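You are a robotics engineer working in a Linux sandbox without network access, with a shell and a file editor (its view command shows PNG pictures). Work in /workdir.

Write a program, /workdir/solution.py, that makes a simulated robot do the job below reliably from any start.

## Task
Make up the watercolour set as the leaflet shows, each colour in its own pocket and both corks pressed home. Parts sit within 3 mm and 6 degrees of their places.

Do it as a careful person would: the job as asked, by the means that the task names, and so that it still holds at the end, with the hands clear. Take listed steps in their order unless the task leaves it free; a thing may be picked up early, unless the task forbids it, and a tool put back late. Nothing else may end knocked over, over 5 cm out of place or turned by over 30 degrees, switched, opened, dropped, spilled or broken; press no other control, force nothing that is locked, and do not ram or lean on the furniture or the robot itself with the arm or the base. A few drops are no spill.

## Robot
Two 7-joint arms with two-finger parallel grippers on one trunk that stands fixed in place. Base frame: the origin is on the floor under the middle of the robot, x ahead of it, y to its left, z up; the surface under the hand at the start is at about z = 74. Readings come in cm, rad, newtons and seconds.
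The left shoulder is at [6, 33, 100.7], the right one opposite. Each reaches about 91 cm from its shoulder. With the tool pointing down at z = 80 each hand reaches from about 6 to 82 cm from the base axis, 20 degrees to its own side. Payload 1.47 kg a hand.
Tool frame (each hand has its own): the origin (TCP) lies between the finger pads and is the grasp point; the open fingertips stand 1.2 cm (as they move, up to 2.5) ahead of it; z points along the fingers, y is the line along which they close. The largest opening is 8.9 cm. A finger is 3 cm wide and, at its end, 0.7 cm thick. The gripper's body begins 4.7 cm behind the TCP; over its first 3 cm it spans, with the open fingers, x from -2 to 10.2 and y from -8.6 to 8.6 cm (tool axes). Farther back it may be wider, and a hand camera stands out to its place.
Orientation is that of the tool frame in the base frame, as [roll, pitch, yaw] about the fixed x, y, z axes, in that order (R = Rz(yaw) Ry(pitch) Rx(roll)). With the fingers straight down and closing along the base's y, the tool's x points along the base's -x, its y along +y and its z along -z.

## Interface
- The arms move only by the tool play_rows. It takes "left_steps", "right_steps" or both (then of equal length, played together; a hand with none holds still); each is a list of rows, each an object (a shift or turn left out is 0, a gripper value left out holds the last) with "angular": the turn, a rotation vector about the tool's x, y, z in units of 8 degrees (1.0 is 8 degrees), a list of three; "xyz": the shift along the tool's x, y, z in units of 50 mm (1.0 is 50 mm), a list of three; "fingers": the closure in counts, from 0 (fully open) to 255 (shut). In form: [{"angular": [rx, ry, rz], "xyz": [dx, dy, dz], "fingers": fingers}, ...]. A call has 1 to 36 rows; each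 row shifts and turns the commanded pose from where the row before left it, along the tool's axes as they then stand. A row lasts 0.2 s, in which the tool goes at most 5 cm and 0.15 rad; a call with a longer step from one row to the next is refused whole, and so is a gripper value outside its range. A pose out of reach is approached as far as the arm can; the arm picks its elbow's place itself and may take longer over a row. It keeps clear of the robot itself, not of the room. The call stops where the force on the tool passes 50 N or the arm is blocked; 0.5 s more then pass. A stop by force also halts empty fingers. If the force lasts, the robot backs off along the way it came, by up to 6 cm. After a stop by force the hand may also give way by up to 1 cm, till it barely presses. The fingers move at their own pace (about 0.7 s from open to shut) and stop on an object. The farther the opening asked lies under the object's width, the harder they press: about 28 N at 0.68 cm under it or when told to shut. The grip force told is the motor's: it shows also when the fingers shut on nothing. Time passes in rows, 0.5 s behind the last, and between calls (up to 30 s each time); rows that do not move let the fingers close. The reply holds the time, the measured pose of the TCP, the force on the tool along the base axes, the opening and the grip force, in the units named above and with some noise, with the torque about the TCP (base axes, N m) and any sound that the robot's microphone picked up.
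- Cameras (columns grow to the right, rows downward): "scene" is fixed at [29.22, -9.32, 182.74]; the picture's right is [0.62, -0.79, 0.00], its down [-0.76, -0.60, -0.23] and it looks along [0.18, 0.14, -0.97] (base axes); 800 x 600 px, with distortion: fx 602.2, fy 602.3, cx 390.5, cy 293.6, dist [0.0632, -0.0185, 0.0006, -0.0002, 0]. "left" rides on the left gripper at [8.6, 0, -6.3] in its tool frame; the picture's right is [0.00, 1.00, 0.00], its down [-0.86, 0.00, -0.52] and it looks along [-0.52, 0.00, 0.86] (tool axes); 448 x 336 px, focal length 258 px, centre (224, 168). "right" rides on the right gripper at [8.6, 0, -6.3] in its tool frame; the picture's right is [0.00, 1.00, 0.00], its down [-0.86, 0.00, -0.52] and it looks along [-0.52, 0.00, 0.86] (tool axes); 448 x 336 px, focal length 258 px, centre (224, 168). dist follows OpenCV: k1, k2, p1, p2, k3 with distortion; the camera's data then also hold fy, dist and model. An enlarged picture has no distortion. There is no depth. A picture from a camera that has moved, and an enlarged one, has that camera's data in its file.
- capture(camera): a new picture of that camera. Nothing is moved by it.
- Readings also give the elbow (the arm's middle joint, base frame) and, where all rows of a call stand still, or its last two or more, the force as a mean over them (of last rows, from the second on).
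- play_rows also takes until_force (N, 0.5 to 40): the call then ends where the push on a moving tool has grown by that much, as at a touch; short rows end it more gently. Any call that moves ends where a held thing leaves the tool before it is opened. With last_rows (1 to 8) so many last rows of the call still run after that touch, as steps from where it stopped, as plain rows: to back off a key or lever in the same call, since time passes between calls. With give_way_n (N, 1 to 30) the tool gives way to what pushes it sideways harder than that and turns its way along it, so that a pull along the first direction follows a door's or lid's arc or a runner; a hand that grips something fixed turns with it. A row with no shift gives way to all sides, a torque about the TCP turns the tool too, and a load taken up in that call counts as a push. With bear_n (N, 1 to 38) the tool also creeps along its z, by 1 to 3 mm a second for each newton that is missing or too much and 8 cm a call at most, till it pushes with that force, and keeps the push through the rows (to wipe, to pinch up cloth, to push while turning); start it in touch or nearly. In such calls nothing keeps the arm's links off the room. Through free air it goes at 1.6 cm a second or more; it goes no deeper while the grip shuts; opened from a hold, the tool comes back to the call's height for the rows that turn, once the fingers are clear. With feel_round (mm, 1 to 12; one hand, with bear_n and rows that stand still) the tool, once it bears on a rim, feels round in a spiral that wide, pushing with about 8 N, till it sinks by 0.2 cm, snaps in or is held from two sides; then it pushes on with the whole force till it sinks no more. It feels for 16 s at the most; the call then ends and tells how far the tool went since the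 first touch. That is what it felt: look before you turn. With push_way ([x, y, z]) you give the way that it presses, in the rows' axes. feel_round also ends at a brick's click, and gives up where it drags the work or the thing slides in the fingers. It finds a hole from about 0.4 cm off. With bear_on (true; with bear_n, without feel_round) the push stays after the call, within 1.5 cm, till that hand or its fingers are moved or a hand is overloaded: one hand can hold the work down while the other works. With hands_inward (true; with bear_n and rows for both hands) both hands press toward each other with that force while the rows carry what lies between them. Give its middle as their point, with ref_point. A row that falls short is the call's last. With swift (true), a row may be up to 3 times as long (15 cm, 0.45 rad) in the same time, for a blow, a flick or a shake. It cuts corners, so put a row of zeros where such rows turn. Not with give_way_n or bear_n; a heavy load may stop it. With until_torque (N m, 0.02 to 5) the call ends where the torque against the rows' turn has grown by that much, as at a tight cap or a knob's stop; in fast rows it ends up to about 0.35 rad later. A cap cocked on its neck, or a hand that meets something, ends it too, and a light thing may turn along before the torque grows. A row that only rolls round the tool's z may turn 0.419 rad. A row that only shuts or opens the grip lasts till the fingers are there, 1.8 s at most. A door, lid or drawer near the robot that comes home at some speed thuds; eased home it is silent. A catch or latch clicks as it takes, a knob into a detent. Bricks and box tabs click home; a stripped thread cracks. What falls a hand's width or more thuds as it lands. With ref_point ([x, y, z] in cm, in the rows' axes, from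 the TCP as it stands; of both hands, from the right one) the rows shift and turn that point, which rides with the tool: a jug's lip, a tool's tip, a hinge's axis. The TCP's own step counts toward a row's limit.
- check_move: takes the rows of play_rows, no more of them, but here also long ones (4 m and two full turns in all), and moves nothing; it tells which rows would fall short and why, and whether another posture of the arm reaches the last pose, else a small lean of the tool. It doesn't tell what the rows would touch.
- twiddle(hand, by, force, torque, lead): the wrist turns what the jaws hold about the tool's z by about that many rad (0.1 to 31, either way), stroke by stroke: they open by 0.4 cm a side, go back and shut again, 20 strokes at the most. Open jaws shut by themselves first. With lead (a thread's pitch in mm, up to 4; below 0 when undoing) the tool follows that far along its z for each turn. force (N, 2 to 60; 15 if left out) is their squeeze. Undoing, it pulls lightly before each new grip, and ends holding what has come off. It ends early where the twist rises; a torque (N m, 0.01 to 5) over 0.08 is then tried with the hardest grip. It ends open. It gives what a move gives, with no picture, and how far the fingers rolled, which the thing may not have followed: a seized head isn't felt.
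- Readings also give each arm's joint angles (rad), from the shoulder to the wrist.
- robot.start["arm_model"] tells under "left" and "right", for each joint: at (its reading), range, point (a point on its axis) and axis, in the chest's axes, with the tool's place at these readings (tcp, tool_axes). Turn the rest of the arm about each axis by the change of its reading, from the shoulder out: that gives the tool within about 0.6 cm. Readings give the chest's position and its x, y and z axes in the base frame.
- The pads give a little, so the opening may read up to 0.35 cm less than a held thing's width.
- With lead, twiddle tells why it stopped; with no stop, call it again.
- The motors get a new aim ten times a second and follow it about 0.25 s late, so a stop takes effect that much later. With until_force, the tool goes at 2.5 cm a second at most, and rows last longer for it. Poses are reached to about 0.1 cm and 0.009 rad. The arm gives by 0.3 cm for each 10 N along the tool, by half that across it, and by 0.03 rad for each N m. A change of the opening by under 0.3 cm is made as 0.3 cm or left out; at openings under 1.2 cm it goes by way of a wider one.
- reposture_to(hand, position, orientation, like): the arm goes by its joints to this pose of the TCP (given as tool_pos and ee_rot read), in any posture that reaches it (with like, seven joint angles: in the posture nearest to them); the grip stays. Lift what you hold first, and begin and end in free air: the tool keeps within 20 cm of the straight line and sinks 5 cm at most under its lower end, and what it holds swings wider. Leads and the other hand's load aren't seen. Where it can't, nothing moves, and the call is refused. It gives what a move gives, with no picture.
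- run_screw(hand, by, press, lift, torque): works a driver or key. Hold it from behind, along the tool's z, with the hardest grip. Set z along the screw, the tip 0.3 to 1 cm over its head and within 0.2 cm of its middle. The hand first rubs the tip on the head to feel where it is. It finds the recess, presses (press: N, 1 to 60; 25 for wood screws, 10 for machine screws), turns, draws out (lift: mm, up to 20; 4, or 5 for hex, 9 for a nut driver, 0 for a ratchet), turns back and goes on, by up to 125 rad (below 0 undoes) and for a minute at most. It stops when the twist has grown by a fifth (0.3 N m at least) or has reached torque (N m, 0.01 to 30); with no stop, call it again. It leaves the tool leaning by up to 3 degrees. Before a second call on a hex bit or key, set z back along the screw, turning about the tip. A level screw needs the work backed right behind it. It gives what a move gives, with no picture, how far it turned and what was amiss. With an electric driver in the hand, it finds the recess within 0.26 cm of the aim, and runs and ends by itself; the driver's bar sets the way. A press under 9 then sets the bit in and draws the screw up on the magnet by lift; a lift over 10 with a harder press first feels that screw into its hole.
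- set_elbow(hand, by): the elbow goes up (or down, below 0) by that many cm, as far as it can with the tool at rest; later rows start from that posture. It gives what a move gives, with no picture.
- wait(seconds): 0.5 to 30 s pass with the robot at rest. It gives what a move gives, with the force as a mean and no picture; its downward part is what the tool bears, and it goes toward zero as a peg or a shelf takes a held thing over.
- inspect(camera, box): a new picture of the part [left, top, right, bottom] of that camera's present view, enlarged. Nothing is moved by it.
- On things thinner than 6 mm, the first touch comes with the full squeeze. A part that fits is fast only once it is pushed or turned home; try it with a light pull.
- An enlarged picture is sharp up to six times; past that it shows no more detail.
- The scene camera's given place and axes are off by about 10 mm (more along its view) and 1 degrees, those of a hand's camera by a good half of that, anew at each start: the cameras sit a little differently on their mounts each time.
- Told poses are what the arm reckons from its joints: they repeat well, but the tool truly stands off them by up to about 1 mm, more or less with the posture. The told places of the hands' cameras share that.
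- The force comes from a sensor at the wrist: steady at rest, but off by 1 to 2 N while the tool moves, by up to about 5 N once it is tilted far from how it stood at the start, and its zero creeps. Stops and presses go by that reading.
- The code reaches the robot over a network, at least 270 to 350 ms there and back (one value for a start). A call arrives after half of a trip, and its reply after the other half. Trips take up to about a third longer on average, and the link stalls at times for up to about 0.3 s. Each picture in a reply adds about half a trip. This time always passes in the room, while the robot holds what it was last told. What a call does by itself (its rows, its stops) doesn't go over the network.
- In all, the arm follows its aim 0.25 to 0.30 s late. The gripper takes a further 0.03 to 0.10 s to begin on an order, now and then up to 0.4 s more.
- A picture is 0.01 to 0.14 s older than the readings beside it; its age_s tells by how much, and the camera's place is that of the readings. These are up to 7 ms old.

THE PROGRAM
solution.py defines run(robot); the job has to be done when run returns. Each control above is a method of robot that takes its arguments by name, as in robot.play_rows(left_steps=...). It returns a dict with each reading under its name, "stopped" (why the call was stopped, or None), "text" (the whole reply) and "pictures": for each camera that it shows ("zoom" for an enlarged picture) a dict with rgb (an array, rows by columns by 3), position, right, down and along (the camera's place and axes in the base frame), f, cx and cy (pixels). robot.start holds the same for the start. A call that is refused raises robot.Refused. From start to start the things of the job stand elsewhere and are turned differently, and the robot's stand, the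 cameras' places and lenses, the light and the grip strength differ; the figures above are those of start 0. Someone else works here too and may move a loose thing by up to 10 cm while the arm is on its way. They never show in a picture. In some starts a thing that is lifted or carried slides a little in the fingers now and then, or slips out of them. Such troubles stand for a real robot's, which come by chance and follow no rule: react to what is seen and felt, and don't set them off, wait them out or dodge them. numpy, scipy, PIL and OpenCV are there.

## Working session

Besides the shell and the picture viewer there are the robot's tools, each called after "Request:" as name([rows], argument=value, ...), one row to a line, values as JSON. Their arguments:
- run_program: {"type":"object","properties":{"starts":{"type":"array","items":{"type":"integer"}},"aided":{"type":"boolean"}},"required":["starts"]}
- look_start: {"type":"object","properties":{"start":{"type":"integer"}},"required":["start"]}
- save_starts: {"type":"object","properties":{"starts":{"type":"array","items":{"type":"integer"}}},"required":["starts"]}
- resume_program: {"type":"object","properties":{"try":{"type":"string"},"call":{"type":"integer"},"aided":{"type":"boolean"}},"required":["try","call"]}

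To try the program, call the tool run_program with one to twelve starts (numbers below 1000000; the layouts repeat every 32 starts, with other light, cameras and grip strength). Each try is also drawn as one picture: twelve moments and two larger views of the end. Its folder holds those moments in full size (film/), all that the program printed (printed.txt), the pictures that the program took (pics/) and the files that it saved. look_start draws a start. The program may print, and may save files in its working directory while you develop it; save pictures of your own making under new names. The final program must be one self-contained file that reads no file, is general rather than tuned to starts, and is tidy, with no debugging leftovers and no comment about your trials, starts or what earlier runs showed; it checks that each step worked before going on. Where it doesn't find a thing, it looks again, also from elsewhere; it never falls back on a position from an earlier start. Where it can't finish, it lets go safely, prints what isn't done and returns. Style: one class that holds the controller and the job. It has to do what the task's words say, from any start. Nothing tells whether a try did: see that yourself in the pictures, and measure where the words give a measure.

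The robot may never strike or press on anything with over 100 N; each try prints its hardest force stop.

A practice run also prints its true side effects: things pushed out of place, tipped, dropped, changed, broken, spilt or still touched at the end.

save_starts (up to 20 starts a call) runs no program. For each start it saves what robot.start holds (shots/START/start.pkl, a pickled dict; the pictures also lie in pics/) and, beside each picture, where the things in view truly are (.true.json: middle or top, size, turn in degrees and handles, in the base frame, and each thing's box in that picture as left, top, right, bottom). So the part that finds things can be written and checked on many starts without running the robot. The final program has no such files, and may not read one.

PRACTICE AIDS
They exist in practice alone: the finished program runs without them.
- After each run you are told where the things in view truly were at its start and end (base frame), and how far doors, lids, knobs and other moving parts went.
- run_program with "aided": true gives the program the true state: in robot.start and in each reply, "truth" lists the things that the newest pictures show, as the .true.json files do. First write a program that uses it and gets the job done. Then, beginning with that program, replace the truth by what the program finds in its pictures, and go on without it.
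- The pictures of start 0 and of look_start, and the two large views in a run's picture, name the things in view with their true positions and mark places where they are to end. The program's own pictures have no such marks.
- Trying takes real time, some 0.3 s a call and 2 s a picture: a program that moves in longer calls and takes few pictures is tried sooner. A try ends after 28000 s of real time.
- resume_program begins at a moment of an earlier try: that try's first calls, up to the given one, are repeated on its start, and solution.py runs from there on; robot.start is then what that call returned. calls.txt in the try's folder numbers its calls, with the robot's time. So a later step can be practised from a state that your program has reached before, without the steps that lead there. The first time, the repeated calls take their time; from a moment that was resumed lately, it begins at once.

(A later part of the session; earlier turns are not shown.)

```bash
cd /workdir && cat src/70_plan.py src/75_fallen.py
```

```text
    # ------------------------------------------------------------------ planning

    def seat(self, name):
        """The pose that a part has in the finished set."""
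        return self.block @ self.pose(PARTS[name][1])

    def socket(self):
        return self.block @ self.pose((*PARTS["brush"][1][:2], BODY["block"][3]))

    def standing(self, name):
        """A loose part's pose; the brush stands in its holder."""
        if name == "brush" and "holder" in self.loose and name not in self.astray:
            return self.loose["holder"] @ self.pose(0.6 * UP)
        return self.loose.get(name)

    def bodies(self, without=()):
        """Kind and pose of all that is known to stand on the table or in the block."""
        things = dict(self.loose)
        if self.block is not None:
            things.update({name: self.seat(name) for name in self.placed}, block=self.block, socket=self.socket())
        if "brush" not in self.placed and self.standing("brush") is not None:
            things["brush"] = self.standing("brush")
        without = (*without, self.held and self.held[0])
        return [(self.kind(name), pose) for name, pose in things.items() if name not in without]

    def body_distance(self, points, kind, pose):
        """How far the points lie beside or over a body."""
        half_x, half_y, radius, top = BODY[kind]
        local = self.apply(np.linalg.inv(pose), points)
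        out = abs(local[..., :2]) - (half_x - radius, half_y - radius)
        beside = np.linalg.norm(np.maximum(out, 0), axis=-1) + np.minimum(out.max(-1), 0) - radius
        return np.maximum(beside, abs(local[..., 2] - top / 2) - top / 2)

    def leaflet_distance(self, points):
        x, y, z = np.moveaxis(self.apply(np.linalg.inv(self.leaflet), points), -1, 0)
        ahead = (z * LEAFLET_LEAN - x) / np.hypot(1, LEAFLET_LEAN)
        return np.max([ahead, abs(y) - LEAFLET_HALF, z - LEAFLET_HEIGHT, x - 20], 0)

    def hand_points(self, opening):
        """Points on the hand's outside, each with the extra room that it is given."""
        half, tip = opening / 2, self.fingertip(opening)
        finger = [(0, tip, 0), (0.7, tip, 0), (0.75, tip - 1.2, 0), (1.35, tip - 1.6, 0), (1.5, tip - 3.8, 0.2),
                  (2.5, -2.3, 0.5), (3.6, -3.5, 0.5), (4.8, -4.8, 0.5)]
        points = [(x, sign * (half + y), z, room) for x in np.linspace(-1.5, 1.5, 5) for sign in (-1, 1)
                  for y, z, room in finger]
        boxes = [((-2.6, 0, 2.6), (-4.8, -2.4, 0, 2.4, 4.8), (-4.3,)), ((-3.7, 3.7), (-5, -2.5, 0, 2.5, 5), (-9, -13)),
                 ((-5.5,), (-3, -1, 1, 3), (-6.1, -9.9)), ((7.0, 8.7, 10.3), (-1.3, 1.3), (-4.6, -7.5)),
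                 ((5.0,), (0,), (-8.2,)), ((-4.5, 4.5), (-4.5, 0, 4.5), (-18, -23, -28))]
        return np.array(points + [(*point, 0.6) for box in boxes for point in itertools.product(*box)])

    def clearance(self, stances, opening, without=(), load=()):
        """For each stance the least room round the hand and its load (points in the tool's frame)."""
        points = np.vstack([self.hand_points(opening), *(np.r_[point, 0.01] for point in load)])
        world = np.array([self.apply(self.tool_pose(stance), points[:, :3]) for stance in stances])
        room = np.where(points[:, 3] > 0, world[..., 2] - TABLE, 9.0)
        for kind, pose in self.bodies(without):
            room = np.minimum(room, self.body_distance(world, kind, pose) - (0.4 if kind == "brush" else 0.0))
        if self.leaflet is not None:
            room = np.minimum(room, self.leaflet_distance(world) - 0.8)
        return (room - points[:, 3]).min(1)

    def spare_reach(self, hand, stances):
        """For each stance how much farther the arm could stretch."""
        spare = []
        for stance in stances:
            along = self.tool_pose(stance)[:3, 2]
            out = stance[:3] - 24.7 * along - self.shoulder(hand)
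            lengthwise = out @ along
            spare.append(ARM_LENGTH - np.hypot(np.linalg.norm(out - lengthwise * along) - 7.6, lengthwise))
        return np.array(spare)

    def strain(self, hand, stances):
        """For each stance by how much the tool points too far along the forearm, where the wrist loses a freedom."""
        out = stances[:, :2] - self.shoulder(hand)[:2]
        along = np.sin(stances[:, 4]) * np.cos(stances[:, 3] - np.arctan2(out[:, 1], out[:, 0]))
        return np.maximum(along - 0.42 - 0.014 * np.maximum(np.linalg.norm(out, axis=1) - 55, 0), 0)

    def outward(self, hand, place):
        return np.arctan2(*(place[:2] - self.shoulder(hand)[:2])[::-1])

    def find_way(self, hand, start, goal, opening):
        """The lowest clear way between two stances, drawn back toward the shoulder if need be."""
        load = self.apply(self.held[1], self.hull(self.kind(self.held[0]))) if self.held else ()
        wanted = min(1.2, self.clearance([start, goal], opening, load=load).min() - 0.05)
        spare = min(0.5, self.spare_reach(hand, [start, goal]).min() - 0.05)
        short = np.linalg.norm((goal - start)[:2]) < 3 and abs(goal[3] - start[3]) < 0.2
        lowest = max(start[2], goal[2], 0 if self.held or short else TABLE + 17.5)
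        for rise, back in sorted(itertools.product(np.arange(0, 32, 2.0), (0, 3, 7, 14)), key=sum):
            corners = []
            for end in (start, goal):
                angle = self.outward(hand, end)
                corners.append(np.r_[end[:2] - back * np.array([np.cos(angle), np.sin(angle)]), lowest + rise, end[3:]])
            way = self.between([start, *corners, goal], 1.5, 0.12)
            if self.spare_reach(hand, way).min() >= spare and self.clearance(way, opening, load=load).min() >= wanted:
                return [*corners, goal]
        return None

    def grasp_stance(self, pose, grasp, heading):
        """The stance that holds a part, standing at this pose, with this grasp."""
        tilt = grasp["tilt"]
        tips = pose[:3, 3] + grasp["ahead"] * np.array([np.cos(heading), np.sin(heading), 0])
        tips[2] += grasp["height"] + 1.5 * abs(np.sin(tilt))
        along = self.tool_pose((0, 0, 0, heading, tilt))[:3, 2]
        return np.r_[tips - along * self.fingertip(grasp["width"]), heading, tilt]

    def grasps(self, kind, for_seat):
        """The grasps of a kind: high ones that leave it free to enter its seat, or deep ones."""
        turns = (0.0, np.pi / 2) if kind == "pan" else (None,)
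        for turn, tilt in itertools.product(turns, np.radians(np.arange(0, MOST_TILT[kind] + 1 if for_seat else 55, 6))):
            height = GRIP_HEIGHT[kind] if for_seat else {"jar": 1.2, "cork": 0.6 if tilt < 0.4 else 0.3}.get(kind, 0.3)
            ahead = 2.0 * np.sin(tilt) if for_seat and kind in ("pan", "dish", "cork") else 0.0
            yield {"turn": turn, "tilt": tilt, "height": height, "ahead": ahead,
                   "width": 2 * BODY[kind][0 if turn else 1]}

    def best_heading(self, hand, name, pose, grasp, play, without, near=None):
        """Cost and heading of the best way to hold a part at this pose, with the fingers play wider."""
        outward = self.outward(hand, pose[:3, 3])
        if grasp["turn"] is None:
            offsets = np.radians(np.arange(-105, 106, 15))
        else:
            offsets = self.wrap(self.yaw(pose) + grasp["turn"] + np.array([0, np.pi]) - outward)
        if near is not None:
            offsets = offsets[[abs(outward + offsets - near).argmin()]]
        stances = np.array([self.grasp_stance(pose, grasp, outward + offset) for offset in offsets])
        lifted = stances + np.r_[RISE[self.kind(name)] * UP, 0, 0]
        spare = np.minimum(self.spare_reach(hand, stances), self.spare_reach(hand, lifted))
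        if spare.max() < 0:
            return np.inf, 0.0
        room = self.clearance(stances, grasp["width"] + play, without)
        cost = 0.3 * offsets ** 2 + 0.5 * np.maximum(3 - spare, 0) ** 2 + 6 * np.maximum(1 - room, 0) ** 2
        cost += 80 * self.strain(hand, stances) ** 2
        cost[(spare < 0) | (room < 0.1) | (abs(offsets) > 2.05)] = np.inf
        return cost.min(), outward + offsets[cost.argmin()]

    def plan_move(self, name, source, goal=None):
        """The best hand and grasp to take a part from source to its seat, or to a goal on the table."""
        kind, plans = self.kind(name), []
        under = (name, "block", CORKED.get(name), kind == "brush" and "socket") if goal is None else (name,)
        target = self.seat(name) if goal is None else goal
        for hand, grasp in itertools.product(SIDE, self.grasps(kind, goal is None)):
            put_cost, put_heading = self.best_heading(hand, name, target, grasp, 0.6, under)
            if put_cost == np.inf:
                continue
            for play in (1.4, 0.8):
                pick_cost, heading = self.best_heading(hand, name, source, grasp, play, (name,))
                cost = put_cost + pick_cost + 12 * grasp["tilt"] ** 2 + 2 * (1.4 - play) + 0.7 * (hand != self.hand)
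                plans.append({"cost": cost, "hand": hand, "grasp": grasp, "play": play, "heading": heading,
                              "put_heading": put_heading, "goal": goal})
        plan = min(plans, key=lambda p: p["cost"], default=None)
        return plan if plan and plan["cost"] < np.inf else None

    def free_spots(self, name, near, count=12):
        """Roomy spots on the table, the handiest first."""
        spots = np.array([(x, y, TABLE) for x in np.arange(36, 80, 1.5) for y in np.arange(-50, 51, 1.5)
                          if cv2.pointPolygonTest(self.table_outline, (x, y), False) >= 0])
        room = np.min([self.body_distance(spots + (pose[2, 3] - TABLE) * UP, kind, pose) - 4 * (kind == "brush")
                       for kind, pose in self.bodies((name,))], 0)
        if self.leaflet is not None:
            room = np.minimum(room, self.leaflet_distance(spots) - 3)
        cost = np.linalg.norm(spots[:, :2] - near[:2], axis=1) + 6 * np.maximum(6.5 - room, 0)
        chosen = []
        for index in np.argsort(cost):
            if room[index] > 3.4 and len(chosen) < count and all(np.linalg.norm(spots[index] - c) > 4 for c in chosen):
                chosen.append(spots[index])
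        return chosen

    def plan(self, name):
        """How to move a part next: into its seat, or first to a spot from which that is easier."""
        source = self.standing(name)
        direct = self.plan_move(name, source)
        if name == "brush" or (direct and direct["cost"] < 6):
            return direct
        best, least = direct, direct["cost"] if direct else np.inf
        for spot in self.free_spots(name, np.array([48.0, 0.0])):
            for yaw in (0.0, np.pi / 2) if self.kind(name) == "pan" else (0.0,):
                goal = self.upright(*spot, yaw)
                second = self.plan_move(name, goal)
                first = second and second["cost"] + 3 < least and self.plan_move(name, source, goal)
                if first and second["cost"] + 0.3 * first["cost"] + 3 < least:
                    best, least = first, second["cost"] + 0.3 * first["cost"] + 3
        return best

    # ------------------------------------------------------------------ fallen parts

    def middle(self, kind, pose):
        return self.apply(pose, BODY[kind][3] / 2 * UP)

    def turned(self, kind, pose, turn):
        """A part's pose after this turn (base axes) about its middle."""
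        middle = self.middle(kind, pose)
        return self.pose(middle, turn) @ self.pose(-middle) @ pose

    def resting(self, kind):
        """The poses in which a part can rest on the level z = 0, with its middle over the origin."""
        quarter = np.pi / 2
        if kind == "pan":
            rests = (((0, 0, 0), 12, np.pi), ((0, np.pi, 0), 12, np.pi), ((0, quarter, 0), 24, 2 * np.pi),
                     ((quarter, 0, 0), 24, 2 * np.pi))
        elif kind == "brush":
            rests = (((0, quarter, 0), 90, 2 * np.pi),)
        else:
            rests = (((0, 0, 0), 1, 0), ((0, np.pi, 0), 1, 0), ((0, quarter, 0), 24, 2 * np.pi))
        poses = []
        for turn, count, period in rests:
            pose = self.turned(kind, np.eye(4), turn)
            height = -self.apply(pose, self.hull(kind))[:, 2].min()
            poses += [self.upright(0, 0, height, yaw) @ pose for yaw in np.arange(count) * period / count]
        return poses

    def with_fields(self, view, place):
        """The picture without the known things, with coarse and fine edge fields for parts near place."""
        view = self.masked(view)
        pixel = np.linalg.norm(self.camera(view)[:3, 3] - place) / view["lens"][0, 0]
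        for key, blur in (("coarse", max(0.12 / pixel, 0.8)), ("fine", 0.7)):
            view[key] = np.dstack(self.edge_fields(view["image"], blur, 0.025 / np.sqrt(blur))) * view["free"][..., None]
        return view

    def likeness(self, views, key, kind, pose, slides):
        """How well the pictures' edges bear out a part at this pose, for each shift of it."""
        inverse = np.linalg.inv(pose)
        return np.mean([self.agreement(view, view[key], pose, self.outline(kind, (inverse @ self.camera(view))[:3, 3]),
                                       slides) for view in views], 0)

    def has_colour(self, name, view, pose):
        """Whether what the picture shows at this pose has a colour that the part has."""
        kind = self.kind(name)
        middle = BODY[kind][3] / 2 * UP
        hue, saturation, _ = self.tint(self.colour(view, pose, middle + 0.5 * (self.hull(kind) - middle)))
        wanted = 15 if kind == "brush" else LOOKS[self.label(name)][1]
        if saturation < 0.33 and (kind == "pan" or wanted is None):
            return True
        return wanted is not None and saturation > 0.2 and abs(self.wrap(hue - wanted, 360)) < 35

    def spot_fallen(self, name, view, centre, reach):
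        """Places within reach of centre at which a part may lie, in any way; the likeliest first."""
        kind, found = self.kind(name), []
        view = self.with_fields(view, centre)
        grid = np.array([(x, y, 0) for x in np.arange(-3, 3, 0.25) for y in np.arange(-3, 3, 0.25)])
        for step in itertools.product(np.arange(-24, 25, 6.0), np.arange(-24, 25, 6.0), [0]):
            tile = np.r_[centre[:2], TABLE] + step
            if np.linalg.norm(step) > reach or not self.shown(view, tile + grid).any():
                continue
            slides = grid + np.outer(self.over_block(tile + grid), UP) * BODY["block"][3]
            for rest in self.resting(kind):
                scores = self.likeness([view], "coarse", kind, self.pose(tile) @ rest, slides)
                found.append((scores.max(), self.pose(tile + slides[scores.argmax()]) @ rest))
        chosen = []
        for score, pose in sorted(found, key=lambda item: -item[0])[:300]:
            place = self.middle(kind, pose)
            apart = all(np.linalg.norm(place - other) > 2.5 for _, other in chosen)
            on_leaflet = self.leaflet is not None and self.leaflet_distance(
                np.linspace(place, self.camera(view)[:3, 3], 40)).min() < 0
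            if score > 0.3 and apart and not on_leaflet and self.has_colour(name, view, pose):
                chosen.append((score, place))
        return chosen

    def right_way_round(self, kind, views, pose):
        """Over 0 where the colours speak for a part's top being where this pose has it, else under 0."""
        top, votes = BODY[kind][3], []
        for view in views:
            if kind == "brush":
                handle, ferrule = (self.tint(self.colour(view, pose, self.ring(0.1, z)))[0] for z in (top - 8.8, 8.8))
                votes.append(np.clip(self.wrap(ferrule - handle, 360) / 30, -1, 1))
            elif kind in ("pan", "jar"):
                toward = (np.linalg.inv(pose) @ self.camera(view))[:3, 3]
                end = top * (toward[2] > 0)
                rim = self.rectangle(1.2, 1.7, end) if kind == "pan" else self.ring(1.6, end)
                inner, outer = (np.log(self.colour(view, pose, zone) + 0.1) for zone in (self.ring(0.6, end), rim))
                marked = np.clip(np.linalg.norm(inner - outer) / 0.15 - 2, -1, 1)
                votes.append(marked * np.clip(2 * (toward[2] - end) / np.linalg.norm(toward), -1, 1))
        return np.mean(votes) if votes else 0.0

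    def climb(self, views, kind, pose, axes, slides):
        """Turns a part's pose about these axes and shifts it these ways for as long as it fits the pictures better."""
        for key, size in (("coarse", 0.16), ("coarse", 0.08), ("fine", 0.04)):
            turns = np.vstack([np.zeros(3), axes, -axes]) * size * (0.2 if kind == "brush" else 0.8)
            for _ in range(5):
                options = [self.turned(kind, pose, turn) for turn in turns]
                scores = np.array([self.likeness(views, key, kind, option, size * slides) for option in options])
                turn, slide = np.unravel_index(scores.argmax(), scores.shape)
                pose = self.pose(size * slides[slide]) @ options[turn]
                if turn == 0 and not slides[slide].any():
                    break
        return pose

    def fit_fallen(self, name, views, place):
        """The merit and the pose of the best fit of a part, lying in any way near place, to these pictures."""
        kind = self.kind(name)
        views = [self.with_fields(view, place) for view in views]
        levels = np.arange(1.7, 6.2 if kind == "cork" else 4.2, 0.4) if self.over_block(place, 2.0) else []
        span = np.arange(-2, 2.1, 0.25)
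        grid = np.array(list(itertools.product(span, span, (0, *levels))))
        cube = np.array(list(itertools.product((-1, 0, 1), repeat=3)))
        starts, fits = [], []
        for rest in self.resting(kind):
            pose = self.pose((*place[:2], TABLE)) @ rest
            scores = self.likeness(views, "coarse", kind, pose, grid)
            starts.append((scores.max(), self.pose(grid[scores.argmax()]) @ pose))
        for _, pose in sorted(starts, key=lambda item: -item[0])[:8]:
            flat = self.climb(views, kind, pose, UP[None], cube if len(levels) else cube[cube[:, 2] == 0])
            for pose, doubt in ((flat, 0.0), (self.climb(views, kind, flat, np.eye(3), cube), 0.06)):
                for option in (pose, self.turned(kind, pose, np.pi * pose[:3, 1])):
                    merit = self.likeness(views, "fine", kind, option, np.zeros((1, 3)))[0]
                    fits.append((merit - doubt + 0.15 * self.right_way_round(kind, views, option), merit, option))
        return max(fits, key=lambda fit: fit[0])[1:]

    def fallen_grasps(self, name, pose):
        """The ways in which a hand can take a part that lies at this pose; upright is the tilt that would stand it up."""
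        kind, axis = self.kind(name), pose[:3, 2]
        half_x, half_y, radius, top = BODY[kind]
        low, high = {"cork": (0.9, top), "brush": (6.5, 8.5)}.get(kind, (0.0, top))
        hub = (low + high) / 2 * UP
        centre = self.apply(pose, hub)
        if kind == "pan":
            lines = [(pose[:3, 1], 0.0), (pose[:3, 0], np.pi / 2)]
        elif abs(axis[2]) > 0.97:
            lines = [(point[:3], 0.0) for point in self.ring(1.0, 0.0, count=12)[:6]]
        else:
            lines = [(np.cross(UP, axis), 0.0)]
        for (line, turn), side in itertools.product(lines, (-np.pi / 2, np.pi / 2)):
            heading = np.arctan2(line[1], line[0]) + side
            lean = np.arctan2(axis[:2] @ (np.cos(heading), np.sin(heading)), axis[2])
            squared = self.upright(*centre, heading) @ self.pose(turn=(0, lean, 0)) @ self.pose(-hub)
            length, width = (half_y, 2 * half_x) if turn else (half_x - radius, 2 * half_y)
            face = self.apply(squared, list(itertools.product(np.linspace(-length, length, 7), [0], np.linspace(low, high, 7))))
            tip, options = self.fingertip(width), []
            for tilt, aside, depth in itertools.product(LOW_TILTS, (-0.6, 0, 0.6), np.arange(-0.6, 1.1, 0.2)):
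                tool = self.tool_pose((*centre, heading, tilt)) @ self.pose((aside, 0, depth - tip))
                x, _, z = self.apply(np.linalg.inv(tool), face).T
                hold = np.clip(2 * np.minimum(tip - z, 1.5 - abs(x)), 0, 1).mean()
                if hold > 0.18 and self.apply(tool, [(-1.5, 0, tip), (1.5, 0, tip)])[:, 2].min() > TABLE + 0.15:
                    options.append((np.r_[tool[:3, 3], heading, tilt], 0.6 / hold + self.tilt_cost(tilt)))
            if not options or abs(line[2]) > 0.72:
                continue
            stances, costs = map(np.array, zip(*options))
            wide, narrow = (self.clearance(stances, width + play) for play in (2.0, 0.8))
            for hand in SIDE:
                offset = self.wrap(heading - self.outward(hand, centre))
                spare = self.spare_reach(hand, stances) if abs(offset) < 2.05 else -np.ones(len(stances))
                total = (costs + 10 * line[2] ** 2 + 0.5 * offset ** 2 + 0.5 * np.maximum(3 - spare, 0) ** 2
                         + (wide < 0.3) + 6 * np.maximum(0.5 - narrow, 0))
                for index in np.flatnonzero((spare > 0.3) & (narrow > 0.1) & (self.strain(hand, stances) < 0.03)):
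                    stance = np.r_[stances[index, :3], self.outward(hand, centre) + offset, stances[index, 4]]
                    yield {"cost": total[index], "hand": hand, "stance": stance, "upright": stance[4] + lean,
                           "inside": np.linalg.inv(self.tool_pose(stance)) @ squared @ self.pose(turn=turn * UP),
                           "width": width, "play": 2.0 if wide[index] >= 0.3 else 0.8}

    @staticmethod
    def tilt_cost(tilt):
        return 0.5 * tilt ** 2 + 40 * (tilt - np.clip(tilt, -0.4, 0.75)) ** 2

    def turning_spot(self, hand, name, near):
        """Cost, place and heading of the handiest spot with room to turn a part over, or None."""
        options, lying_brush = [], name == "brush"
        for spot, offset in itertools.product(self.free_spots(name, near, 60), (-1.7, -1.45, -1.2, 1.2, 1.45, 1.7)):
            heading = self.outward(hand, spot) + offset
            grasps = [{"tilt": tilt, "height": 0.2, "ahead": ahead, "width": 3.6}
                      for tilt in LOW_TILTS[[0, 5, -1]] for ahead in ((-8, -4, 0, 5) if lying_brush else (-2, 2))]
            stances = [self.grasp_stance(self.pose(spot), grasp, heading) for grasp in grasps]
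            spare = self.spare_reach(hand, stances).min()
            if spare > 1 and self.clearance(stances, 7.0).min() > 0.3:
                cost = 0.05 * np.linalg.norm(spot[:2] - near[:2]) + abs(abs(offset) - 1.45) + 0.2 * max(5 - spare, 0) ** 2
                options.append((cost, tuple(spot), heading))
        return min(options, default=None)

    def plan_turn(self, name, pose):
        """How to take a fallen part and lay it down on free table, as near to upright as one move gets it."""
        kind, plans = self.kind(name), []
        spots = {hand: self.turning_spot(hand, name, self.middle(kind, pose)) for hand in SIDE}
        for plan in self.fallen_grasps(name, pose):
            if spots[plan["hand"]] is None:
                continue
            spot_cost, spot, heading = spots[plan["hand"]]
            lean = self.wrap(plan["upright"] - LOW_TILTS)
            quarters, askew = abs(np.round(lean / (np.pi / 2))), abs(self.wrap(lean, np.pi / 2))
            x, _, z = self.apply(plan["inside"], self.hull(kind)).T[..., None]
            under = (z * np.cos(LOW_TILTS) - x * np.sin(LOW_TILTS)).max(0)
            fingers = self.fingertip(plan["width"]) * np.cos(LOW_TILTS) + 1.5 * abs(np.sin(LOW_TILTS))
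            cost = 15 * quarters + (15 + 30 * quarters) * askew ** 2 + self.tilt_cost(LOW_TILTS)
            cost[(under < fingers + 0.15) | (askew > 0.45) | ((quarters == 0) & (kind == "brush"))] = np.inf
            best = cost.argmin()
            goal = np.r_[np.add(spot, under[best] * UP), heading, LOW_TILTS[best]]
            goal[:2] -= self.apply(self.tool_pose((0, 0, 0, *goal[3:])), self.fingertip(plan["width"]) * UP)[:2]
            plans.append(dict(plan, cost=plan["cost"] + spot_cost + cost[best], goal=goal))
        plan = min(plans, key=lambda p: p["cost"], default=None)
        return plan if plan and plan["cost"] < np.inf else None

    def plan_raising(self, name, pose):
        """How to take a part that lies at this pose and raise it straight into its seat."""
        seat, plans = self.seat(name), []
        for plan in sorted(self.fallen_grasps(name, pose), key=lambda p: p["cost"]):
            tilt = self.wrap(plan["upright"])
            x, _, z = self.apply(np.linalg.inv(plan["inside"]), self.fingertip(plan["width"]) * UP)
            grasp = {"turn": None, "tilt": tilt, "height": z - 1.5 * abs(np.sin(tilt)), "ahead": x, "width": plan["width"]}
            if -0.1 < tilt < 1.5 and len(plans) < 60:
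                cost, heading = self.best_heading(plan["hand"], name, seat, grasp, 2.0, ("socket",))
                plans.append(dict(plan, cost=plan["cost"] + cost + 2 * tilt ** 2, grasp=grasp, put_heading=heading, goal=None))
        plan = min(plans, key=lambda p: p["cost"], default=None)
        return plan if plan and plan["cost"] < np.inf else None
```

```bash
cd /workdir && cat src/80_job.py src/90_run.py; cat harness.py drop.py
```

```text
    # ------------------------------------------------------------------ keeping track

    def observe(self, view, centre, reach):
        """Corrects what is known of the loose things by a picture. Gives the names that it shows."""
        seen, unmoved = set(), [pose for pose in self.loose.values()]
        sightings = sorted(self.scan(view, centre, reach), key=lambda s: -s["merit"])
        for sighting in sorted(sightings, key=lambda s: all(self.gap(s["pose"], pose) > 1.5 for pose in unmoved)):
            pose = self.level(sighting["pose"])
            if self.shown(view, self.apply(pose, self.top_edges(LOOKS[sighting["label"]][0])[:, :3])).mean() < 0.8:
                continue
            gaps = {name: self.gap(pose, known) for name, known in self.loose.items()}
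            fitting = [name for name in (*PARTS, "holder") if self.label(name) == sighting["label"]
                       and name not in (*seen, *self.placed, *self.astray, self.held and self.held[0])]
            name = min(fitting, key=lambda n: gaps.get(n, 11.0), default=None)
            rivals = [other for other, gap in gaps.items() if other != name and gap < 2.5]
            clear = sighting["score"] > (0.55 if name == "holder" else 0.7) and seen.isdisjoint(rivals)
            if name and (gaps.get(name, 9) < 1.5 or (clear and gaps.get(name, 0) < 12)):
                self.loose = {other: known for other, known in self.loose.items() if other not in rivals}
                self.loose[name] = pose
                seen.add(name)
        return seen

    def hand_for(self, place):
        """The hand that is best placed to look at a spot; while one has a load, that one."""
        if self.held:
            return self.hand
        return min(SIDE, key=lambda h: np.linalg.norm(place[:2] - self.shoulder(h)[:2]) + 10 * (h != self.hand))

    def view_stances(self, hand, place, distance, turns):
        """For each turn from the arm's own direction the safe stance for a picture of a spot with the least tilt."""
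        chosen = []
        for turn in turns:
            stances = np.array([self.view_stance(place, distance, self.outward(hand, place) + turn, tilt)
                                for tilt in np.radians(np.arange(0 if distance < 30 else 18, 67, 6))])
            safe = (self.spare_reach(hand, stances) > 1.5) & (self.clearance(stances, 8.9) > 2.5)
            chosen += list(stances[safe & (self.strain(hand, stances) < 0.03)][:1])
        return chosen

    def pictures_from(self, hand, stances):
        for stance in stances:
            self.use(hand, stance)
            if self.travel(hand, stance, opening=None if self.held else 8.9):
                yield self.look(hand)

    def sweep(self, near):
        """Pictures round a place (if there is one), and then of all the table."""
        spots = [] if near is None else [(*near[:2], turn) for turn in (0.0, 0.9, -0.9)]
        grid = [(x, y, 0.0) for y in (45, 15, -15, -45) for x in (45, 70)]
        for x, y, turn in spots + (grid[::-1] if self.hand == "right" else grid):
            place = np.array([x, y, TABLE])
            hand = self.hand_for(place)
            yield from self.pictures_from(hand, self.view_stances(hand, place, 34, [turn]))

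    def look_round(self, place):
        """Close pictures of a spot from four sides, as far as the arm's reach allows."""
        hand = self.hand_for(place)
        options = [self.view_stances(hand, place, distance, (-1.7, -0.6, 0.6, 1.7)) for distance in (21, 25, 29)]
        stances = max(options, key=len)
        if len(stances) < 3:
            stances = max((self.view_stances(hand, place, d, (-0.9, -0.45, 0, 0.45, 0.9)) for d in (21, 25, 29)), key=len)
        return list(self.pictures_from(hand, stances))

    def search(self, name):
        """Looks for a thing that stands on the table, but not where it did. Tells whether it is found."""
        last = self.loose.pop(name, None)
        if any(name in self.observe(view, self.aim_point(view), 26) for view in self.sweep(None if last is None else last[:3, 3])):
            return True
        if name in PARTS:
            self.astray[name] = (self.block if last is None else last)[:3, 3]
        return False

    def examine(self, name, place):
        """The pose of a part that lies near this place in any way, or None if it isn't there."""
        kind, views = self.kind(name), self.look_round(place)
        if not views:
            return None
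        homes = [(self.seat(name), POCKET_DEPTH[kind])]
        if kind == "brush" and "holder" in self.loose:
            homes.append((self.loose["holder"] @ self.pose(0.6 * UP), POCKET_DEPTH[kind]))
        for home, sunk in homes:
            if np.linalg.norm(home[:2, 3] - place[:2]) < 3 and self.right_way_round(kind, views, home) > -0.2:
                if np.mean([self.stands_at(view, kind, home, sunk) for view in views]) > 0.6:
                    return home
        merit, pose = self.fit_fallen(name, views, place)
        self.note("fit", name, merit, self.middle(kind, pose), pose[:3, 2])
        return pose if merit > 0.5 and np.mean([self.has_colour(name, view, pose) for view in views]) >= 0.5 else None

    def find_astray(self, name):
        """Looks for a part that may lie anyhow. Gives its pose, or None."""
        near, tried = self.astray[name], []
        homes = [self.seat(name)] + [self.loose["holder"]] * (name == "brush" and "holder" in self.loose)

        def places():
            yield from (home[:3, 3] for home in homes if np.linalg.norm(home[:2, 3] - near[:2]) < 2)
            doubtful = []
            for count, view in enumerate(self.sweep(near)):
                doubtful += self.spot_fallen(name, view, self.aim_point(view), 22)
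                doubtful.sort(key=lambda item: -item[0])
                self.note("spots", [(s, p) for s, p in doubtful[:4]])
                while doubtful and doubtful[0][0] > (0.55 if count < 2 else 0.45):
                    yield doubtful.pop(0)[1]

        for place in places():
            if len(tried) < 10 and all(np.linalg.norm(place[:2] - other[:2]) > 1.5 for other in tried):
                tried.append(place)
                pose = self.examine(name, place)
                if pose is not None:
                    return pose
        return None

    def masked(self, view, without=()):
        """The picture without what the load and the things that stand about cover."""
        view = dict(view, free=view["free"].copy())
        for kind, pose in self.bodies((*without, "block", "socket")):
            self.hide(view, self.apply(pose, self.hull(kind)))
        if self.held:
            self.hide(view, self.apply(view["tool"] @ self.held[1], self.hull(self.kind(self.held[0]))))
        return view

    def locate_block(self, view):
        """Fits the block to a close picture. Tells whether it is still where it was."""
        edges, freedom = self.top_edges("block"), (0.3, 0.3, 0.1, 0.004, 0.004, 0.01)
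        wanted = (edges[:, 1] > -6.9) | (abs(edges[:, 0]) > 9.5)     # not over the maker's label
        for name in self.placed:
            wanted &= self.body_distance(edges[:, :3], self.kind(name), self.pose(PARTS[name][1])) > 0.2
        edges = edges[wanted]
        outward = np.c_[edges[:, 4], -edges[:, 3]]
        toward = (np.linalg.inv(self.block) @ self.camera(view))[:2, 3] - edges[:, :2]
        far_wall = ((outward * toward).sum(1) < 0) & (abs(edges[:, :2]) < (14.5, 6.5)).all(1)
        edges[far_wall, :2] -= 0.05 * outward[far_wall]     # there the foot of the chamfer shows most
        view = self.masked(view)
        fits = [self.refine(view, self.level(self.block), edges, freedom, spans) for spans in ((3, 2), (7, 4, 3, 2))]
        pose, share, _ = max(fits, key=lambda fit: fit[1])
        self.dbg2 = share
        if share > 0.55:
            self.block = pose
        return share > 0.55

    def search_block(self):
        """Looks for the block round where it was. Tells whether it is found."""
        for view in itertools.islice(self.sweep(self.block[:3, 3]), 3):
            for sighting in self.sight(view, "block", self.block[:2, 3], 14)[:1]:
                self.block = self.level(sighting["pose"])
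                return True
        return False

    def locate_load(self, hand):
        """Measures how the load sits in the fingers, however it may have slid. Tells whether that worked."""
        name, inside = self.held
        around = self.hull(self.kind(name))[:, None] + 0.5 * np.vstack([np.eye(3), -np.eye(3)])
        view = self.look(hand, at=self.apply(self.told_pose(hand) @ inside, around.reshape(-1, 3)))
        return self.fit_load(view)

    def fit_load(self, view):
        name, inside = self.held
        kind, tool = self.kind(name), view["tool"]
        view = dict(view, free=np.ones_like(view["free"]))
        edges = self.load_edges(kind, (np.linalg.inv(tool @ inside) @ self.camera(view))[:3, 3])
        coarse, fine = (np.dstack(self.edge_fields(view["image"], blur, 0.03)) for blur in (1.5, 0.5))

        def score(fields, guess, slides):
            agreement = self.agreement(view, fields, tool @ guess, edges, slides @ tool[:3, :3].T)
            slid = np.linalg.norm((guess - inside)[:3, 3] + slides, axis=1)
            return agreement - 0.04 * slid - 0.5 * np.linalg.norm((guess - inside)[:3, 2])

        sight = (inside - MOUNT)[:3, 3] * (1, 0, 1) / np.linalg.norm((inside - MOUNT)[:3, 3])
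        steps = itertools.product(np.arange(-1.2, 1.21, 0.04), np.arange(-0.12, 0.13, 0.04), np.arange(-1.0, 1.21, 0.2))
        slides = np.array(list(steps)) @ [np.cross(sight, (0, 1, 0)), (0, 1, 0), sight]
        pitch = 0.002 if kind == "cork" else 0.01
        freedom = (0.2, 0.2, 0.2, *((pitch, 0.004) if abs(inside[1, 0]) > 0.7 else (0.004, pitch)),
                   0.01 if kind == "pan" else 0.001)
        pads, fits = self.pose(self.fingertip(self.opening(view["hand"])) * UP), []
        for turn in np.radians([0] if kind == "cork" else np.arange(-12, 13, 3)):
            guess = pads @ self.pose(turn=(0, turn, 0)) @ np.linalg.inv(pads) @ inside
            scores = score(coarse, guess, slides)
            for _ in range(2 if turn else 6):
                slide = slides[scores.argmax()]
                scores[np.linalg.norm(slides - slide, axis=1) < 0.07] = -1
                pose, share, _ = self.refine(view, tool @ self.pose(slide) @ guess, edges, freedom, (4, 3, 2))
                fit = np.linalg.inv(tool) @ pose
                fits.append((score(fine, fit, np.zeros((1, 3)))[0] + share, share, fit))
        merit, share, fit = max(fits, key=lambda item: item[0])
        self.dbg = merit, share
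        if share > 0.6:
            self.held = name, fit
        return share > 0.6

    def stands_at(self, view, kind, pose, sunk=0.0):
        """Whether a picture shows a part of this kind upright at this pose, with its foot hidden so far."""
        if kind == "brush":
            toward = (self.camera(view) - pose)[:3, 3]
            pose = self.upright(*pose[:3, 3], np.arctan2(toward[1], toward[0]))
        edges = self.load_edges(kind, (np.linalg.inv(pose) @ self.camera(view))[:3, 3])
        freedom = (0.3, 0.3, 0.001, 0.001, 0.001, 0.05 if kind == "pan" else 0.001)
        fit, share, _ = self.refine(view, pose, edges[edges[:, 2] >= sunk], freedom, (4, 3, 2))
        self.note("stands?", self.gap(fit, pose), share)
        return share > 0.42 and self.gap(fit, pose) < 0.25

    # ------------------------------------------------------------------ the job

    def holding(self, hand):
        """Whether the load is still in the fingers; if not, it is astray somewhere below them."""
        name, inside = self.held
        width = 2 * BODY[self.kind(name)][0 if abs(inside[1, 0]) > 0.7 else 1]
        if abs(self.opening(hand) - width + 0.05) < 0.35:
            return True
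        self.held = None
        self.astray[name] = self.middle(self.kind(name), self.told_pose(hand) @ inside)
        self.grip(hand, width + 0.8)
        return False

    def take(self, name, hand, stance, inside, width):
        """Comes down to this stance, grips the part and lifts it. Tells whether it is in the hand."""
        rise = np.r_[RISE[self.kind(name)] * UP, 0, 0]
        self.move(hand, stance + rise * 0.8)
        if self.move(hand, stance, step=0.5, until_force=5):
            self.grip(hand, width - 0.8)
            self.held = name, inside
            self.loose.pop(name, None)
            self.astray.pop(name, None)
            if self.holding(hand):
                self.move(hand, stance + rise * 0.6, step=1.5)
                return self.holding(hand)
        self.move(hand, stance + rise)
        return False

    def pick(self, name, plan):
        """Looks at a standing part from just above and takes it. Tells whether it is in the hand."""
        hand, grasp, kind = plan["hand"], plan["grasp"], self.kind(name)
        expected, sought = self.standing(name), "holder" if name == "brush" else name
        above = self.grasp_stance(expected, grasp, plan["heading"]) + np.r_[RISE[kind] * UP, 0, 0]
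        target = self.seat(name) if plan["goal"] is None else plan["goal"]
        self.use(hand, above, self.grasp_stance(target, grasp, plan["put_heading"]))
        if not self.travel(hand, above, grasp["width"] + plan["play"]):
            return False
        view = self.look(hand)
        seen = self.observe(view, expected[:2, 3], 9.0)
        if sought not in seen and not (sought in self.loose and self.stands_at(view, kind, expected)):
            self.search(sought)
            return False
        pose = self.standing(name)
        cost, heading = self.best_heading(hand, name, pose, grasp, plan["play"], (name,), plan["heading"])
        if cost == np.inf or self.gap(pose, expected) > 1.5:
            return False
        stance = self.grasp_stance(pose, grasp, heading)
        turn = self.wrap(heading - self.yaw(pose), np.pi / 2 if kind == "pan" else 4 * np.pi)
        inside = np.linalg.inv(self.tool_pose(stance)) @ pose @ self.pose(turn=turn * UP)
        inside[1, 3] = 0
        return self.take(name, hand, stance, inside, grasp["width"])

    def carry_stance(self, place, heading):
        """The stance at which the load stands upright with its foot at this place."""
        inside = self.held[1]
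        tilt = np.arctan2(inside[0, 2], -inside[2, 2])
        return np.r_[place - self.apply(self.tool_pose((0, 0, 0, heading, tilt)), inside[:3, 3]), heading, tilt]

    def foot_height(self, hand):
        """How high the load's foot is over the table."""
        return (self.told_pose(hand) @ self.held[1])[2, 3] - TABLE

    def let_go(self, hand, play):
        """Opens the fingers by play and lifts them clear of what they held. Gives its pose."""
        name, inside = self.held
        pose, self.held = self.told_pose(hand) @ inside, None
        self.grip(hand, self.opening(hand) + 0.1 + play)
        self.shift(hand, RISE[self.kind(name)] * UP, step=1.5)
< truncated lines 268-282 >
...brush":
            self.loose[name] = self.level(pose)
        elif pose is not None:
            self.astray[name] = pose[:3, 3]

    def put_aside(self, name, plan):
        """Stands the load on the nearest free spot that the hand reaches; the brush goes back into its holder."""
        hand, grasp = plan["hand"], plan["grasp"]
        goals = [self.upright(*spot, self.outward(hand, spot) - (grasp["turn"] or 0))
                 for spot in self.free_spots(name, self.stance[hand], 40)]
        if name == "brush" and "holder" in self.loose:
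            goals.insert(0, self.standing(name))
        for goal in goals:
            cost, heading = self.best_heading(hand, name, goal, grasp, 0.8, (name,))
            if cost < np.inf:
                return self.park(name, hand, goal, heading)
        return self.park(name, hand, self.level(self.told_pose(hand) @ self.held[1]), self.stance[hand][3])

    def bearing_point(self, hand):
        """Presses the load lightly on what it has met. Gives where it bears, from the middle of its foot."""
        wrenches = []
        for drop in (-0.15, 0.45):
            self.play(hand, [self.tool_pose(self.stance[hand] - np.r_[drop * UP, 0, 0])] * 3, give=1.0)
            wrenches.append([self.readings[hand + "_contact_force"], self.readings[hand + "_moment"]])
        force, moment = np.subtract(*wrenches[::-1])
        moment = 100 * moment - np.cross(self.command[hand][:3, :3] @ self.held[1][:3, 3], force)
        self.note("bearing", self.upright(0, 0, 0, -self.stance[hand][3])[:3, :3] @ (np.cross(UP, moment) / max(force[2], 3.0)), self.upright(0, 0, 0, -self.stance[hand][3])[:3, :3] @ force)
        return np.cross(UP, moment) / max(force[2], 3.0)

    def lower_in(self, name, hand):
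        """Lowers the load into its seat, easing it off any edge that it meets. Tells whether it got down."""
        kind, floor = self.kind(name), PARTS[name][1][2]
        for _ in range(5):
            self.touch_down(hand, self.foot_height(hand) - floor + 1.5, 12)
            if not self.holding(hand):
                return False
            short = self.foot_height(hand) - floor
            self.note("lowered", name, 0.0, short)
            if short < (0.45 if kind == "cork" else 0.3):
                return True
            if short > POCKET_DEPTH[kind] + 0.4:
                return False
            bearing = self.bearing_point(hand)
            self.shift(hand, 0.25 * UP)
            self.shift(hand, -0.1 * bearing / max(np.linalg.norm(bearing), 0.3))
        return False

    def line_up(self, name, plan):
        """Carries the load to just over its seat, lined up by the camera. Tells whether it is there."""
        hand, kind, heading = plan["hand"], self.kind(name), plan["put_heading"]
        depth = POCKET_DEPTH[kind]
        arrived = self.travel(hand, self.carry_stance(self.seat(name)[:3, 3] + (depth + 2.5) * UP, heading))
        if not (self.holding(hand) and arrived and self.locate_load(hand)):
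            return False
        view = self.look(hand)
        if not self.locate_block(view):
            before = self.block
            if self.search_block() and self.holding(hand):
                plan["put_heading"] += self.wrap(self.yaw(self.block) - self.yaw(before)) * (kind == "pan")
            return False
        if kind == "pan":
            heading += self.wrap(self.yaw(self.block) - self.yaw(view["tool"] @ self.held[1]), np.pi)
        place = self.apply(self.upright(*self.seat(name)[:3, 3], heading), (-0.04, 0, depth + 0.4))
        arrived = self.move(hand, self.carry_stance(place, heading), step=1.0)
        return self.holding(hand) and arrived

    def insert(self, name, plan):
        """Puts the load into its seat; if that fails, the hand is emptied onto the table."""
        hand, kind = plan["hand"], self.kind(name)
        for _ in range(3):
            if self.line_up(name, plan) and self.lower_in(name, hand):
                self.let_go(hand, 2.0 if kind == "brush" else 0.6)
                self.placed.add(name)
                pressed = kind != "cork" or self.press_home(name, hand)
                view = self.look(hand)
                self.locate_block(view)
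                if not (pressed and self.stands_at(view, kind, self.seat(name), POCKET_DEPTH[kind])):
                    self.placed.remove(name)
                    self.astray[name] = self.seat(name)[:3, 3]
            if not (self.held and self.holding(hand)):
                return
        self.put_aside(name, plan)

    def press_home(self, name, hand):
        """Presses a cork down with the shut fingers. Tells whether it went all the way."""
        seat, options = self.level(self.block) @ self.pose(PARTS[name][1]), []
        for tilt in np.radians(np.arange(0, 37, 6)):
            grasp = {"turn": None, "tilt": tilt, "height": BODY["cork"][3], "ahead": 1.3 * (tilt > 0), "width": 0.0}
            cost, heading = self.best_heading(hand, name, seat, grasp, 0.0, (name,), self.stance[hand][3])
            options.append((cost + 30 * tilt ** 2, tuple(self.grasp_stance(seat, grasp, heading))))
        stance, back = np.array(min(options)[1]), self.stance[hand]
        self.move(hand, stance + np.r_[3 * UP, 0, 0], opening=0.0, step=1.0)
        for _ in range(3):
            self.move(hand, stance + np.r_[0.7 * UP, 0, 0], step=1.0)
            self.touch_down(hand, 3.5, 35)
            short = self.told_pose(hand)[2, 3] - stance[2]
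            self.note("pressed", name, short, stance[4], self.readings[hand + "_contact_force"])
            if short < 0.2:
                break
        self.shift(hand, 3 * UP, step=1.0)
        self.move(hand, back, opening=5.0, step=1.0)
        return short < 0.2

    def retrieve(self, name):
        """Finds a part that is astray and gets it one move nearer to standing. Tells whether there is hope."""
        kind, pose = self.kind(name), self.find_astray(name)
        if pose is None:
            return False
        self.astray[name] = self.middle(kind, pose)
        upright = pose[2, 2] > 0.99
        if upright and np.linalg.norm((pose - self.seat(name))[:3, 3]) < 0.2:
            del self.astray[name]
            self.placed.add(name)
            return kind != "cork" or self.press_home(name, self.hand)
        if upright and pose[2, 3] < TABLE + (0.9 if kind == "brush" else 0.3):
            del self.astray[name]
            if kind != "brush":
                self.loose[name] = self.level(pose)
            return True
        plan = (kind == "brush" and self.plan_raising(name, pose)) or self.plan_turn(name, pose)
        self.note("turn plan", plan)
        if plan is None:
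            return False
        hand = plan["hand"]
        goal = plan["goal"]
        self.use(hand, plan["stance"], self.grasp_stance(self.seat(name), plan["grasp"], plan["put_heading"]) if goal is None else goal)
        if (self.travel(hand, plan["stance"] + np.r_[RISE[kind] * UP, 0, 0], plan["width"] + plan["play"])
                and self.take(name, hand, plan["stance"], plan["inside"], plan["width"])):
            if plan["goal"] is None:
                self.insert(name, plan)
            elif (pose := self.set_down(name, hand, plan["goal"], 2.0)) is not None:
                self.astray[name] = self.middle(kind, pose)
        return True

    def bring(self, name):
        """Takes one part to its seat, by as many moves and tries as that needs."""
        for _ in range(14):
            if name in self.placed:
                return
            if name in self.astray:
                if not self.retrieve(name):
                    return
            elif self.standing(name) is None:
                if not self.search("holder" if name == "brush" else name) and name == "brush":
                    return
            elif (plan := self.plan(name)) is None:
                return
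            elif self.pick(name, plan):
                if plan["goal"] is None:
                    self.insert(name, plan)
                else:
                    self.park(name, plan["hand"], plan["goal"], plan["put_heading"])

    def note(self, *a):
        pass

    def run(self):
        for hand in SIDE:
            self.get_ready(hand)
        self.survey()
        for name in PARTS:
            if name not in CORKED or CORKED[name] in self.placed:
                self.bring(name)
        self.use(None)


def run(robot):
    WatercolourJob(robot).run()


import pickle, time, traceback
np.set_printoptions(suppress=True, precision=2, linewidth=200)
_LOG = open('out.txt', 'w')
_NM = {'yellow': 'yellow pan', 'orange': 'orange pan', 'red': 'red pan', 'pink': 'pink pan', 'purple': 'purple pan', 'blue': 'blue pan', 'green': 'green pan', 'black': 'black pan', 'teal': 'teal jar', 'grey': 'grey jar', 'mixing': 'dish', 'drilled': 'holder', 'wash': 'brush', 'cork': 'cork', 'beech': 'block', 'leaflet': 'leaflet'}
def _f(a):
    if isinstance(a, (float, np.floating)): return f'{a:.2f}'
    if isinstance(a, np.ndarray) and a.shape == (4, 4): return f'<{a[0,3]:.2f} {a[1,3]:.2f} {a[2,3]:.2f} y{np.degrees(np.arctan2(a[1,0],a[0,0])):.1f} t{np.degrees(np.arccos(min(1,abs(a[2,2])))):.1f}>'
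    if isinstance(a, dict): return '{' + ' '.join(f'{k}:{_f(v)}' for k, v in a.items() if k not in ('view', 'traced')) + '}'
    if isinstance(a, (tuple, list)): return '(' + ' '.join(map(_f, a)) + ')'
    return str(a)
class Dev(WatercolourJob):
    def __init__(self, robot):
        self.log = []; self.truth = {}; self.n = 0; self.depth = 0; self.npic = 0
        super().__init__(robot); self.take_truth(robot.start)
        self.log.append(dict(control='start', reply=robot.start))
    def take_truth(self, reply):
        corks = []
        for t in reply.get('truth') or []:
            k = _NM.get(t['name'].split()[0], t['name'])
            if k == 'cork': corks.append(t)
            else: self.truth[k] = t
        if corks: self.truth['corks'] = corks
    def tr(self, name):
        ts = self.truth.get('corks', []) if name in CORKED else [self.truth[name]] if name in self.truth else []
        return ' | '.join(f"T{t['centre']} y{t['yaw']} t{t['tilt']} z{t['foot_top_z']}" for t in ts)
    def note(self, *a):
        _LOG.write(f"[{self.n} {self.readings['t']:.0f}s] " + '  ' * self.depth + ' '.join(map(_f, a)) + '\n'); _LOG.flush()
    def state(self):
        return {k: pickle.loads(pickle.dumps(v)) for k, v in vars(self).items() if k not in ('robot', 'log', 'readings', 'truth')}
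    def call(self, control, **a):
        st = self.state() if control in ('capture', 'inspect') else None
        self.n += 1
        try: r = super().call(control, **a)
        except Exception as e:
            self.n -= 1; self.note('REFUSED', control, e); raise
        self.take_truth(r)
        rec = dict(r)
        if r.get('pictures'):
            rec['pictures'] = {k: dict(p, rgb=cv2.imencode('.png', p['rgb'])[1]) for k, p in r['pictures'].items()}
        self.log.append(dict(control=control, args=a, reply=rec, state=st, n=self.n))
        if r.get('stopped') and 'until_force' not in a: self.note('STOP', control, r['stopped'])
        if 'bear_n' in a: self.note('BEAR', r['text'].split('\n')[0][:300])
        return r
    def save(self):
        pickle.dump(self.log, open('log.pkl', 'wb'))
def _wrap(name, show):
    base = getattr(WatercolourJob, name, None)
    if base is None: return
    def f(self, *a, **k):
        self.depth += 1
        try: r = base(self, *a, **k)
        finally: self.depth -= 1
        s = show(self, r, *a, **k)
        if s is not None: self.note(name, *s)
        return r
    setattr(Dev, name, f)
def _survey(s, r):
    s.note('cpu', time.process_time()); s.note('block', s.block, s.tr('block')); s.note('leaflet', s.leaflet, s.tr('leaflet'))
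    for h in SIDE: s.note(h, s.mount_error[h][:3, 3], Rotation.from_matrix(s.mount_error[h][:3, :3]).as_rotvec() * 100, s.table_colour.get(h))
    for n in (*PARTS, 'holder'): s.note(n, s.loose.get(n), s.tr(n))
    return ()
_wrap('survey', _survey)
_wrap('plan', lambda s, r, n, *a: (n, r))
_wrap('pick', lambda s, r, n, p: (n, r, s.opening(p['hand']), s.held))
_wrap('travel', lambda s, r, h, g, *a, **k: None if r else ('FAILED', h, np.array(g), s.stance[h], s.readings[h + '_joint angles']))
_wrap('observe', lambda s, r, *a: [(n, s.loose[n], s.tr(n)) for n in r])
_wrap('search', lambda s, r, n: (n, r))
_wrap('search_block', lambda s, r: (r, s.block))
_wrap('locate_block', lambda s, r, *a: (r, s.block, s.tr('block')))
_wrap('locate_load', lambda s, r, h: (r, s.held[1][:3, 3], s.held[1][:3, :3].round(3).tolist()[0], s.told_pose(h) @ s.held[1], s.tr(s.held[0])) if s.held else (r,))
_wrap('locate_seat', lambda s, r, n, *a: (r, s.apply(np.linalg.inv(s.block), r)) if r is not None else (r,))
_wrap('insert', lambda s, r, n, p: (n, n in s.placed, s.tr(n)))
_wrap('set_down', lambda s, r, n, *a: (n, r, s.tr(n)))
_wrap('take', lambda s, r, n, h, *a: (n, r, s.opening(h)))
_wrap('examine', lambda s, r, n, p: (n, p, None if r is None else (s.middle(s.kind(n), r), r[:3, 2]), s.tr(n)))
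_wrap('retrieve', lambda s, r, n: (n, r, time.process_time()))
_wrap('put_aside', lambda s, r, n, p: (n,))
_wrap('holding', lambda s, r, h: None if r else ('LOST', s.opening(h)))
_wrap('get_ready', lambda s, r, h: (h, s.readings[h + '_joint angles']))
def run(robot):
    job = Dev(robot)
    try: job.run()
    except Exception: job.note(traceback.format_exc()); print(traceback.format_exc()[-600:])
    job.note('cpu', time.process_time()); job.save()

_rng = None; _dropped = set()
DROP = set(PARTS)
_insert = Dev.insert
def _drop(self, name, plan):
    global _rng
    if _rng is None: _rng = np.random.default_rng(int(abs(self.robot.start['left_tool_pos'][0] * 1000 + self.robot.start['pictures']['scene']['position'][0] * 100)) + SEED)
    if name in _dropped or name not in DROP: return _insert(self, name, plan)
    _dropped.add(name); hand = plan['hand']
    for _ in range(60):
        on = _rng.random() < ONBLOCK
        if on: p = self.apply(self.block, (_rng.uniform(-15, 15), _rng.uniform(-7, 7), 3.6))
        else:
            a = _rng.random(); p = self.stance[hand][:3] * a + self.seat(name)[:3, 3] * (1 - a); p[2] = TABLE
            if self.over_block(p, 2): continue
        d = np.radians(_rng.choice([0, 40, 70, 105, 105]))
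        for h in np.arange(_rng.uniform(4, 7), 12, 1.0):
            st = np.r_[p + (h + 6 * (name == 'brush')) * UP, self.outward(hand, p) + _rng.uniform(-1, 1), min(self.stance[hand][4] + d, 1.85)]
            load = self.apply(self.held[1], self.hull(self.kind(name)))
            ok = self.spare_reach(hand, [st])[0] > 2 and self.clearance([st], 7, load=load)[0] > 1.2
            if ok: break
        if ok and self.travel(hand, st): break
    if self.holding(hand):
        self.grip(hand, 7.0); self.note('DROP', name, on, st); self.holding(hand)
        self.move(hand, np.r_[st[:2], st[2] + 8, st[3], min(st[4], 1.0)])
Dev.insert = _drop
SEED = 0; ONBLOCK = 0.35
```

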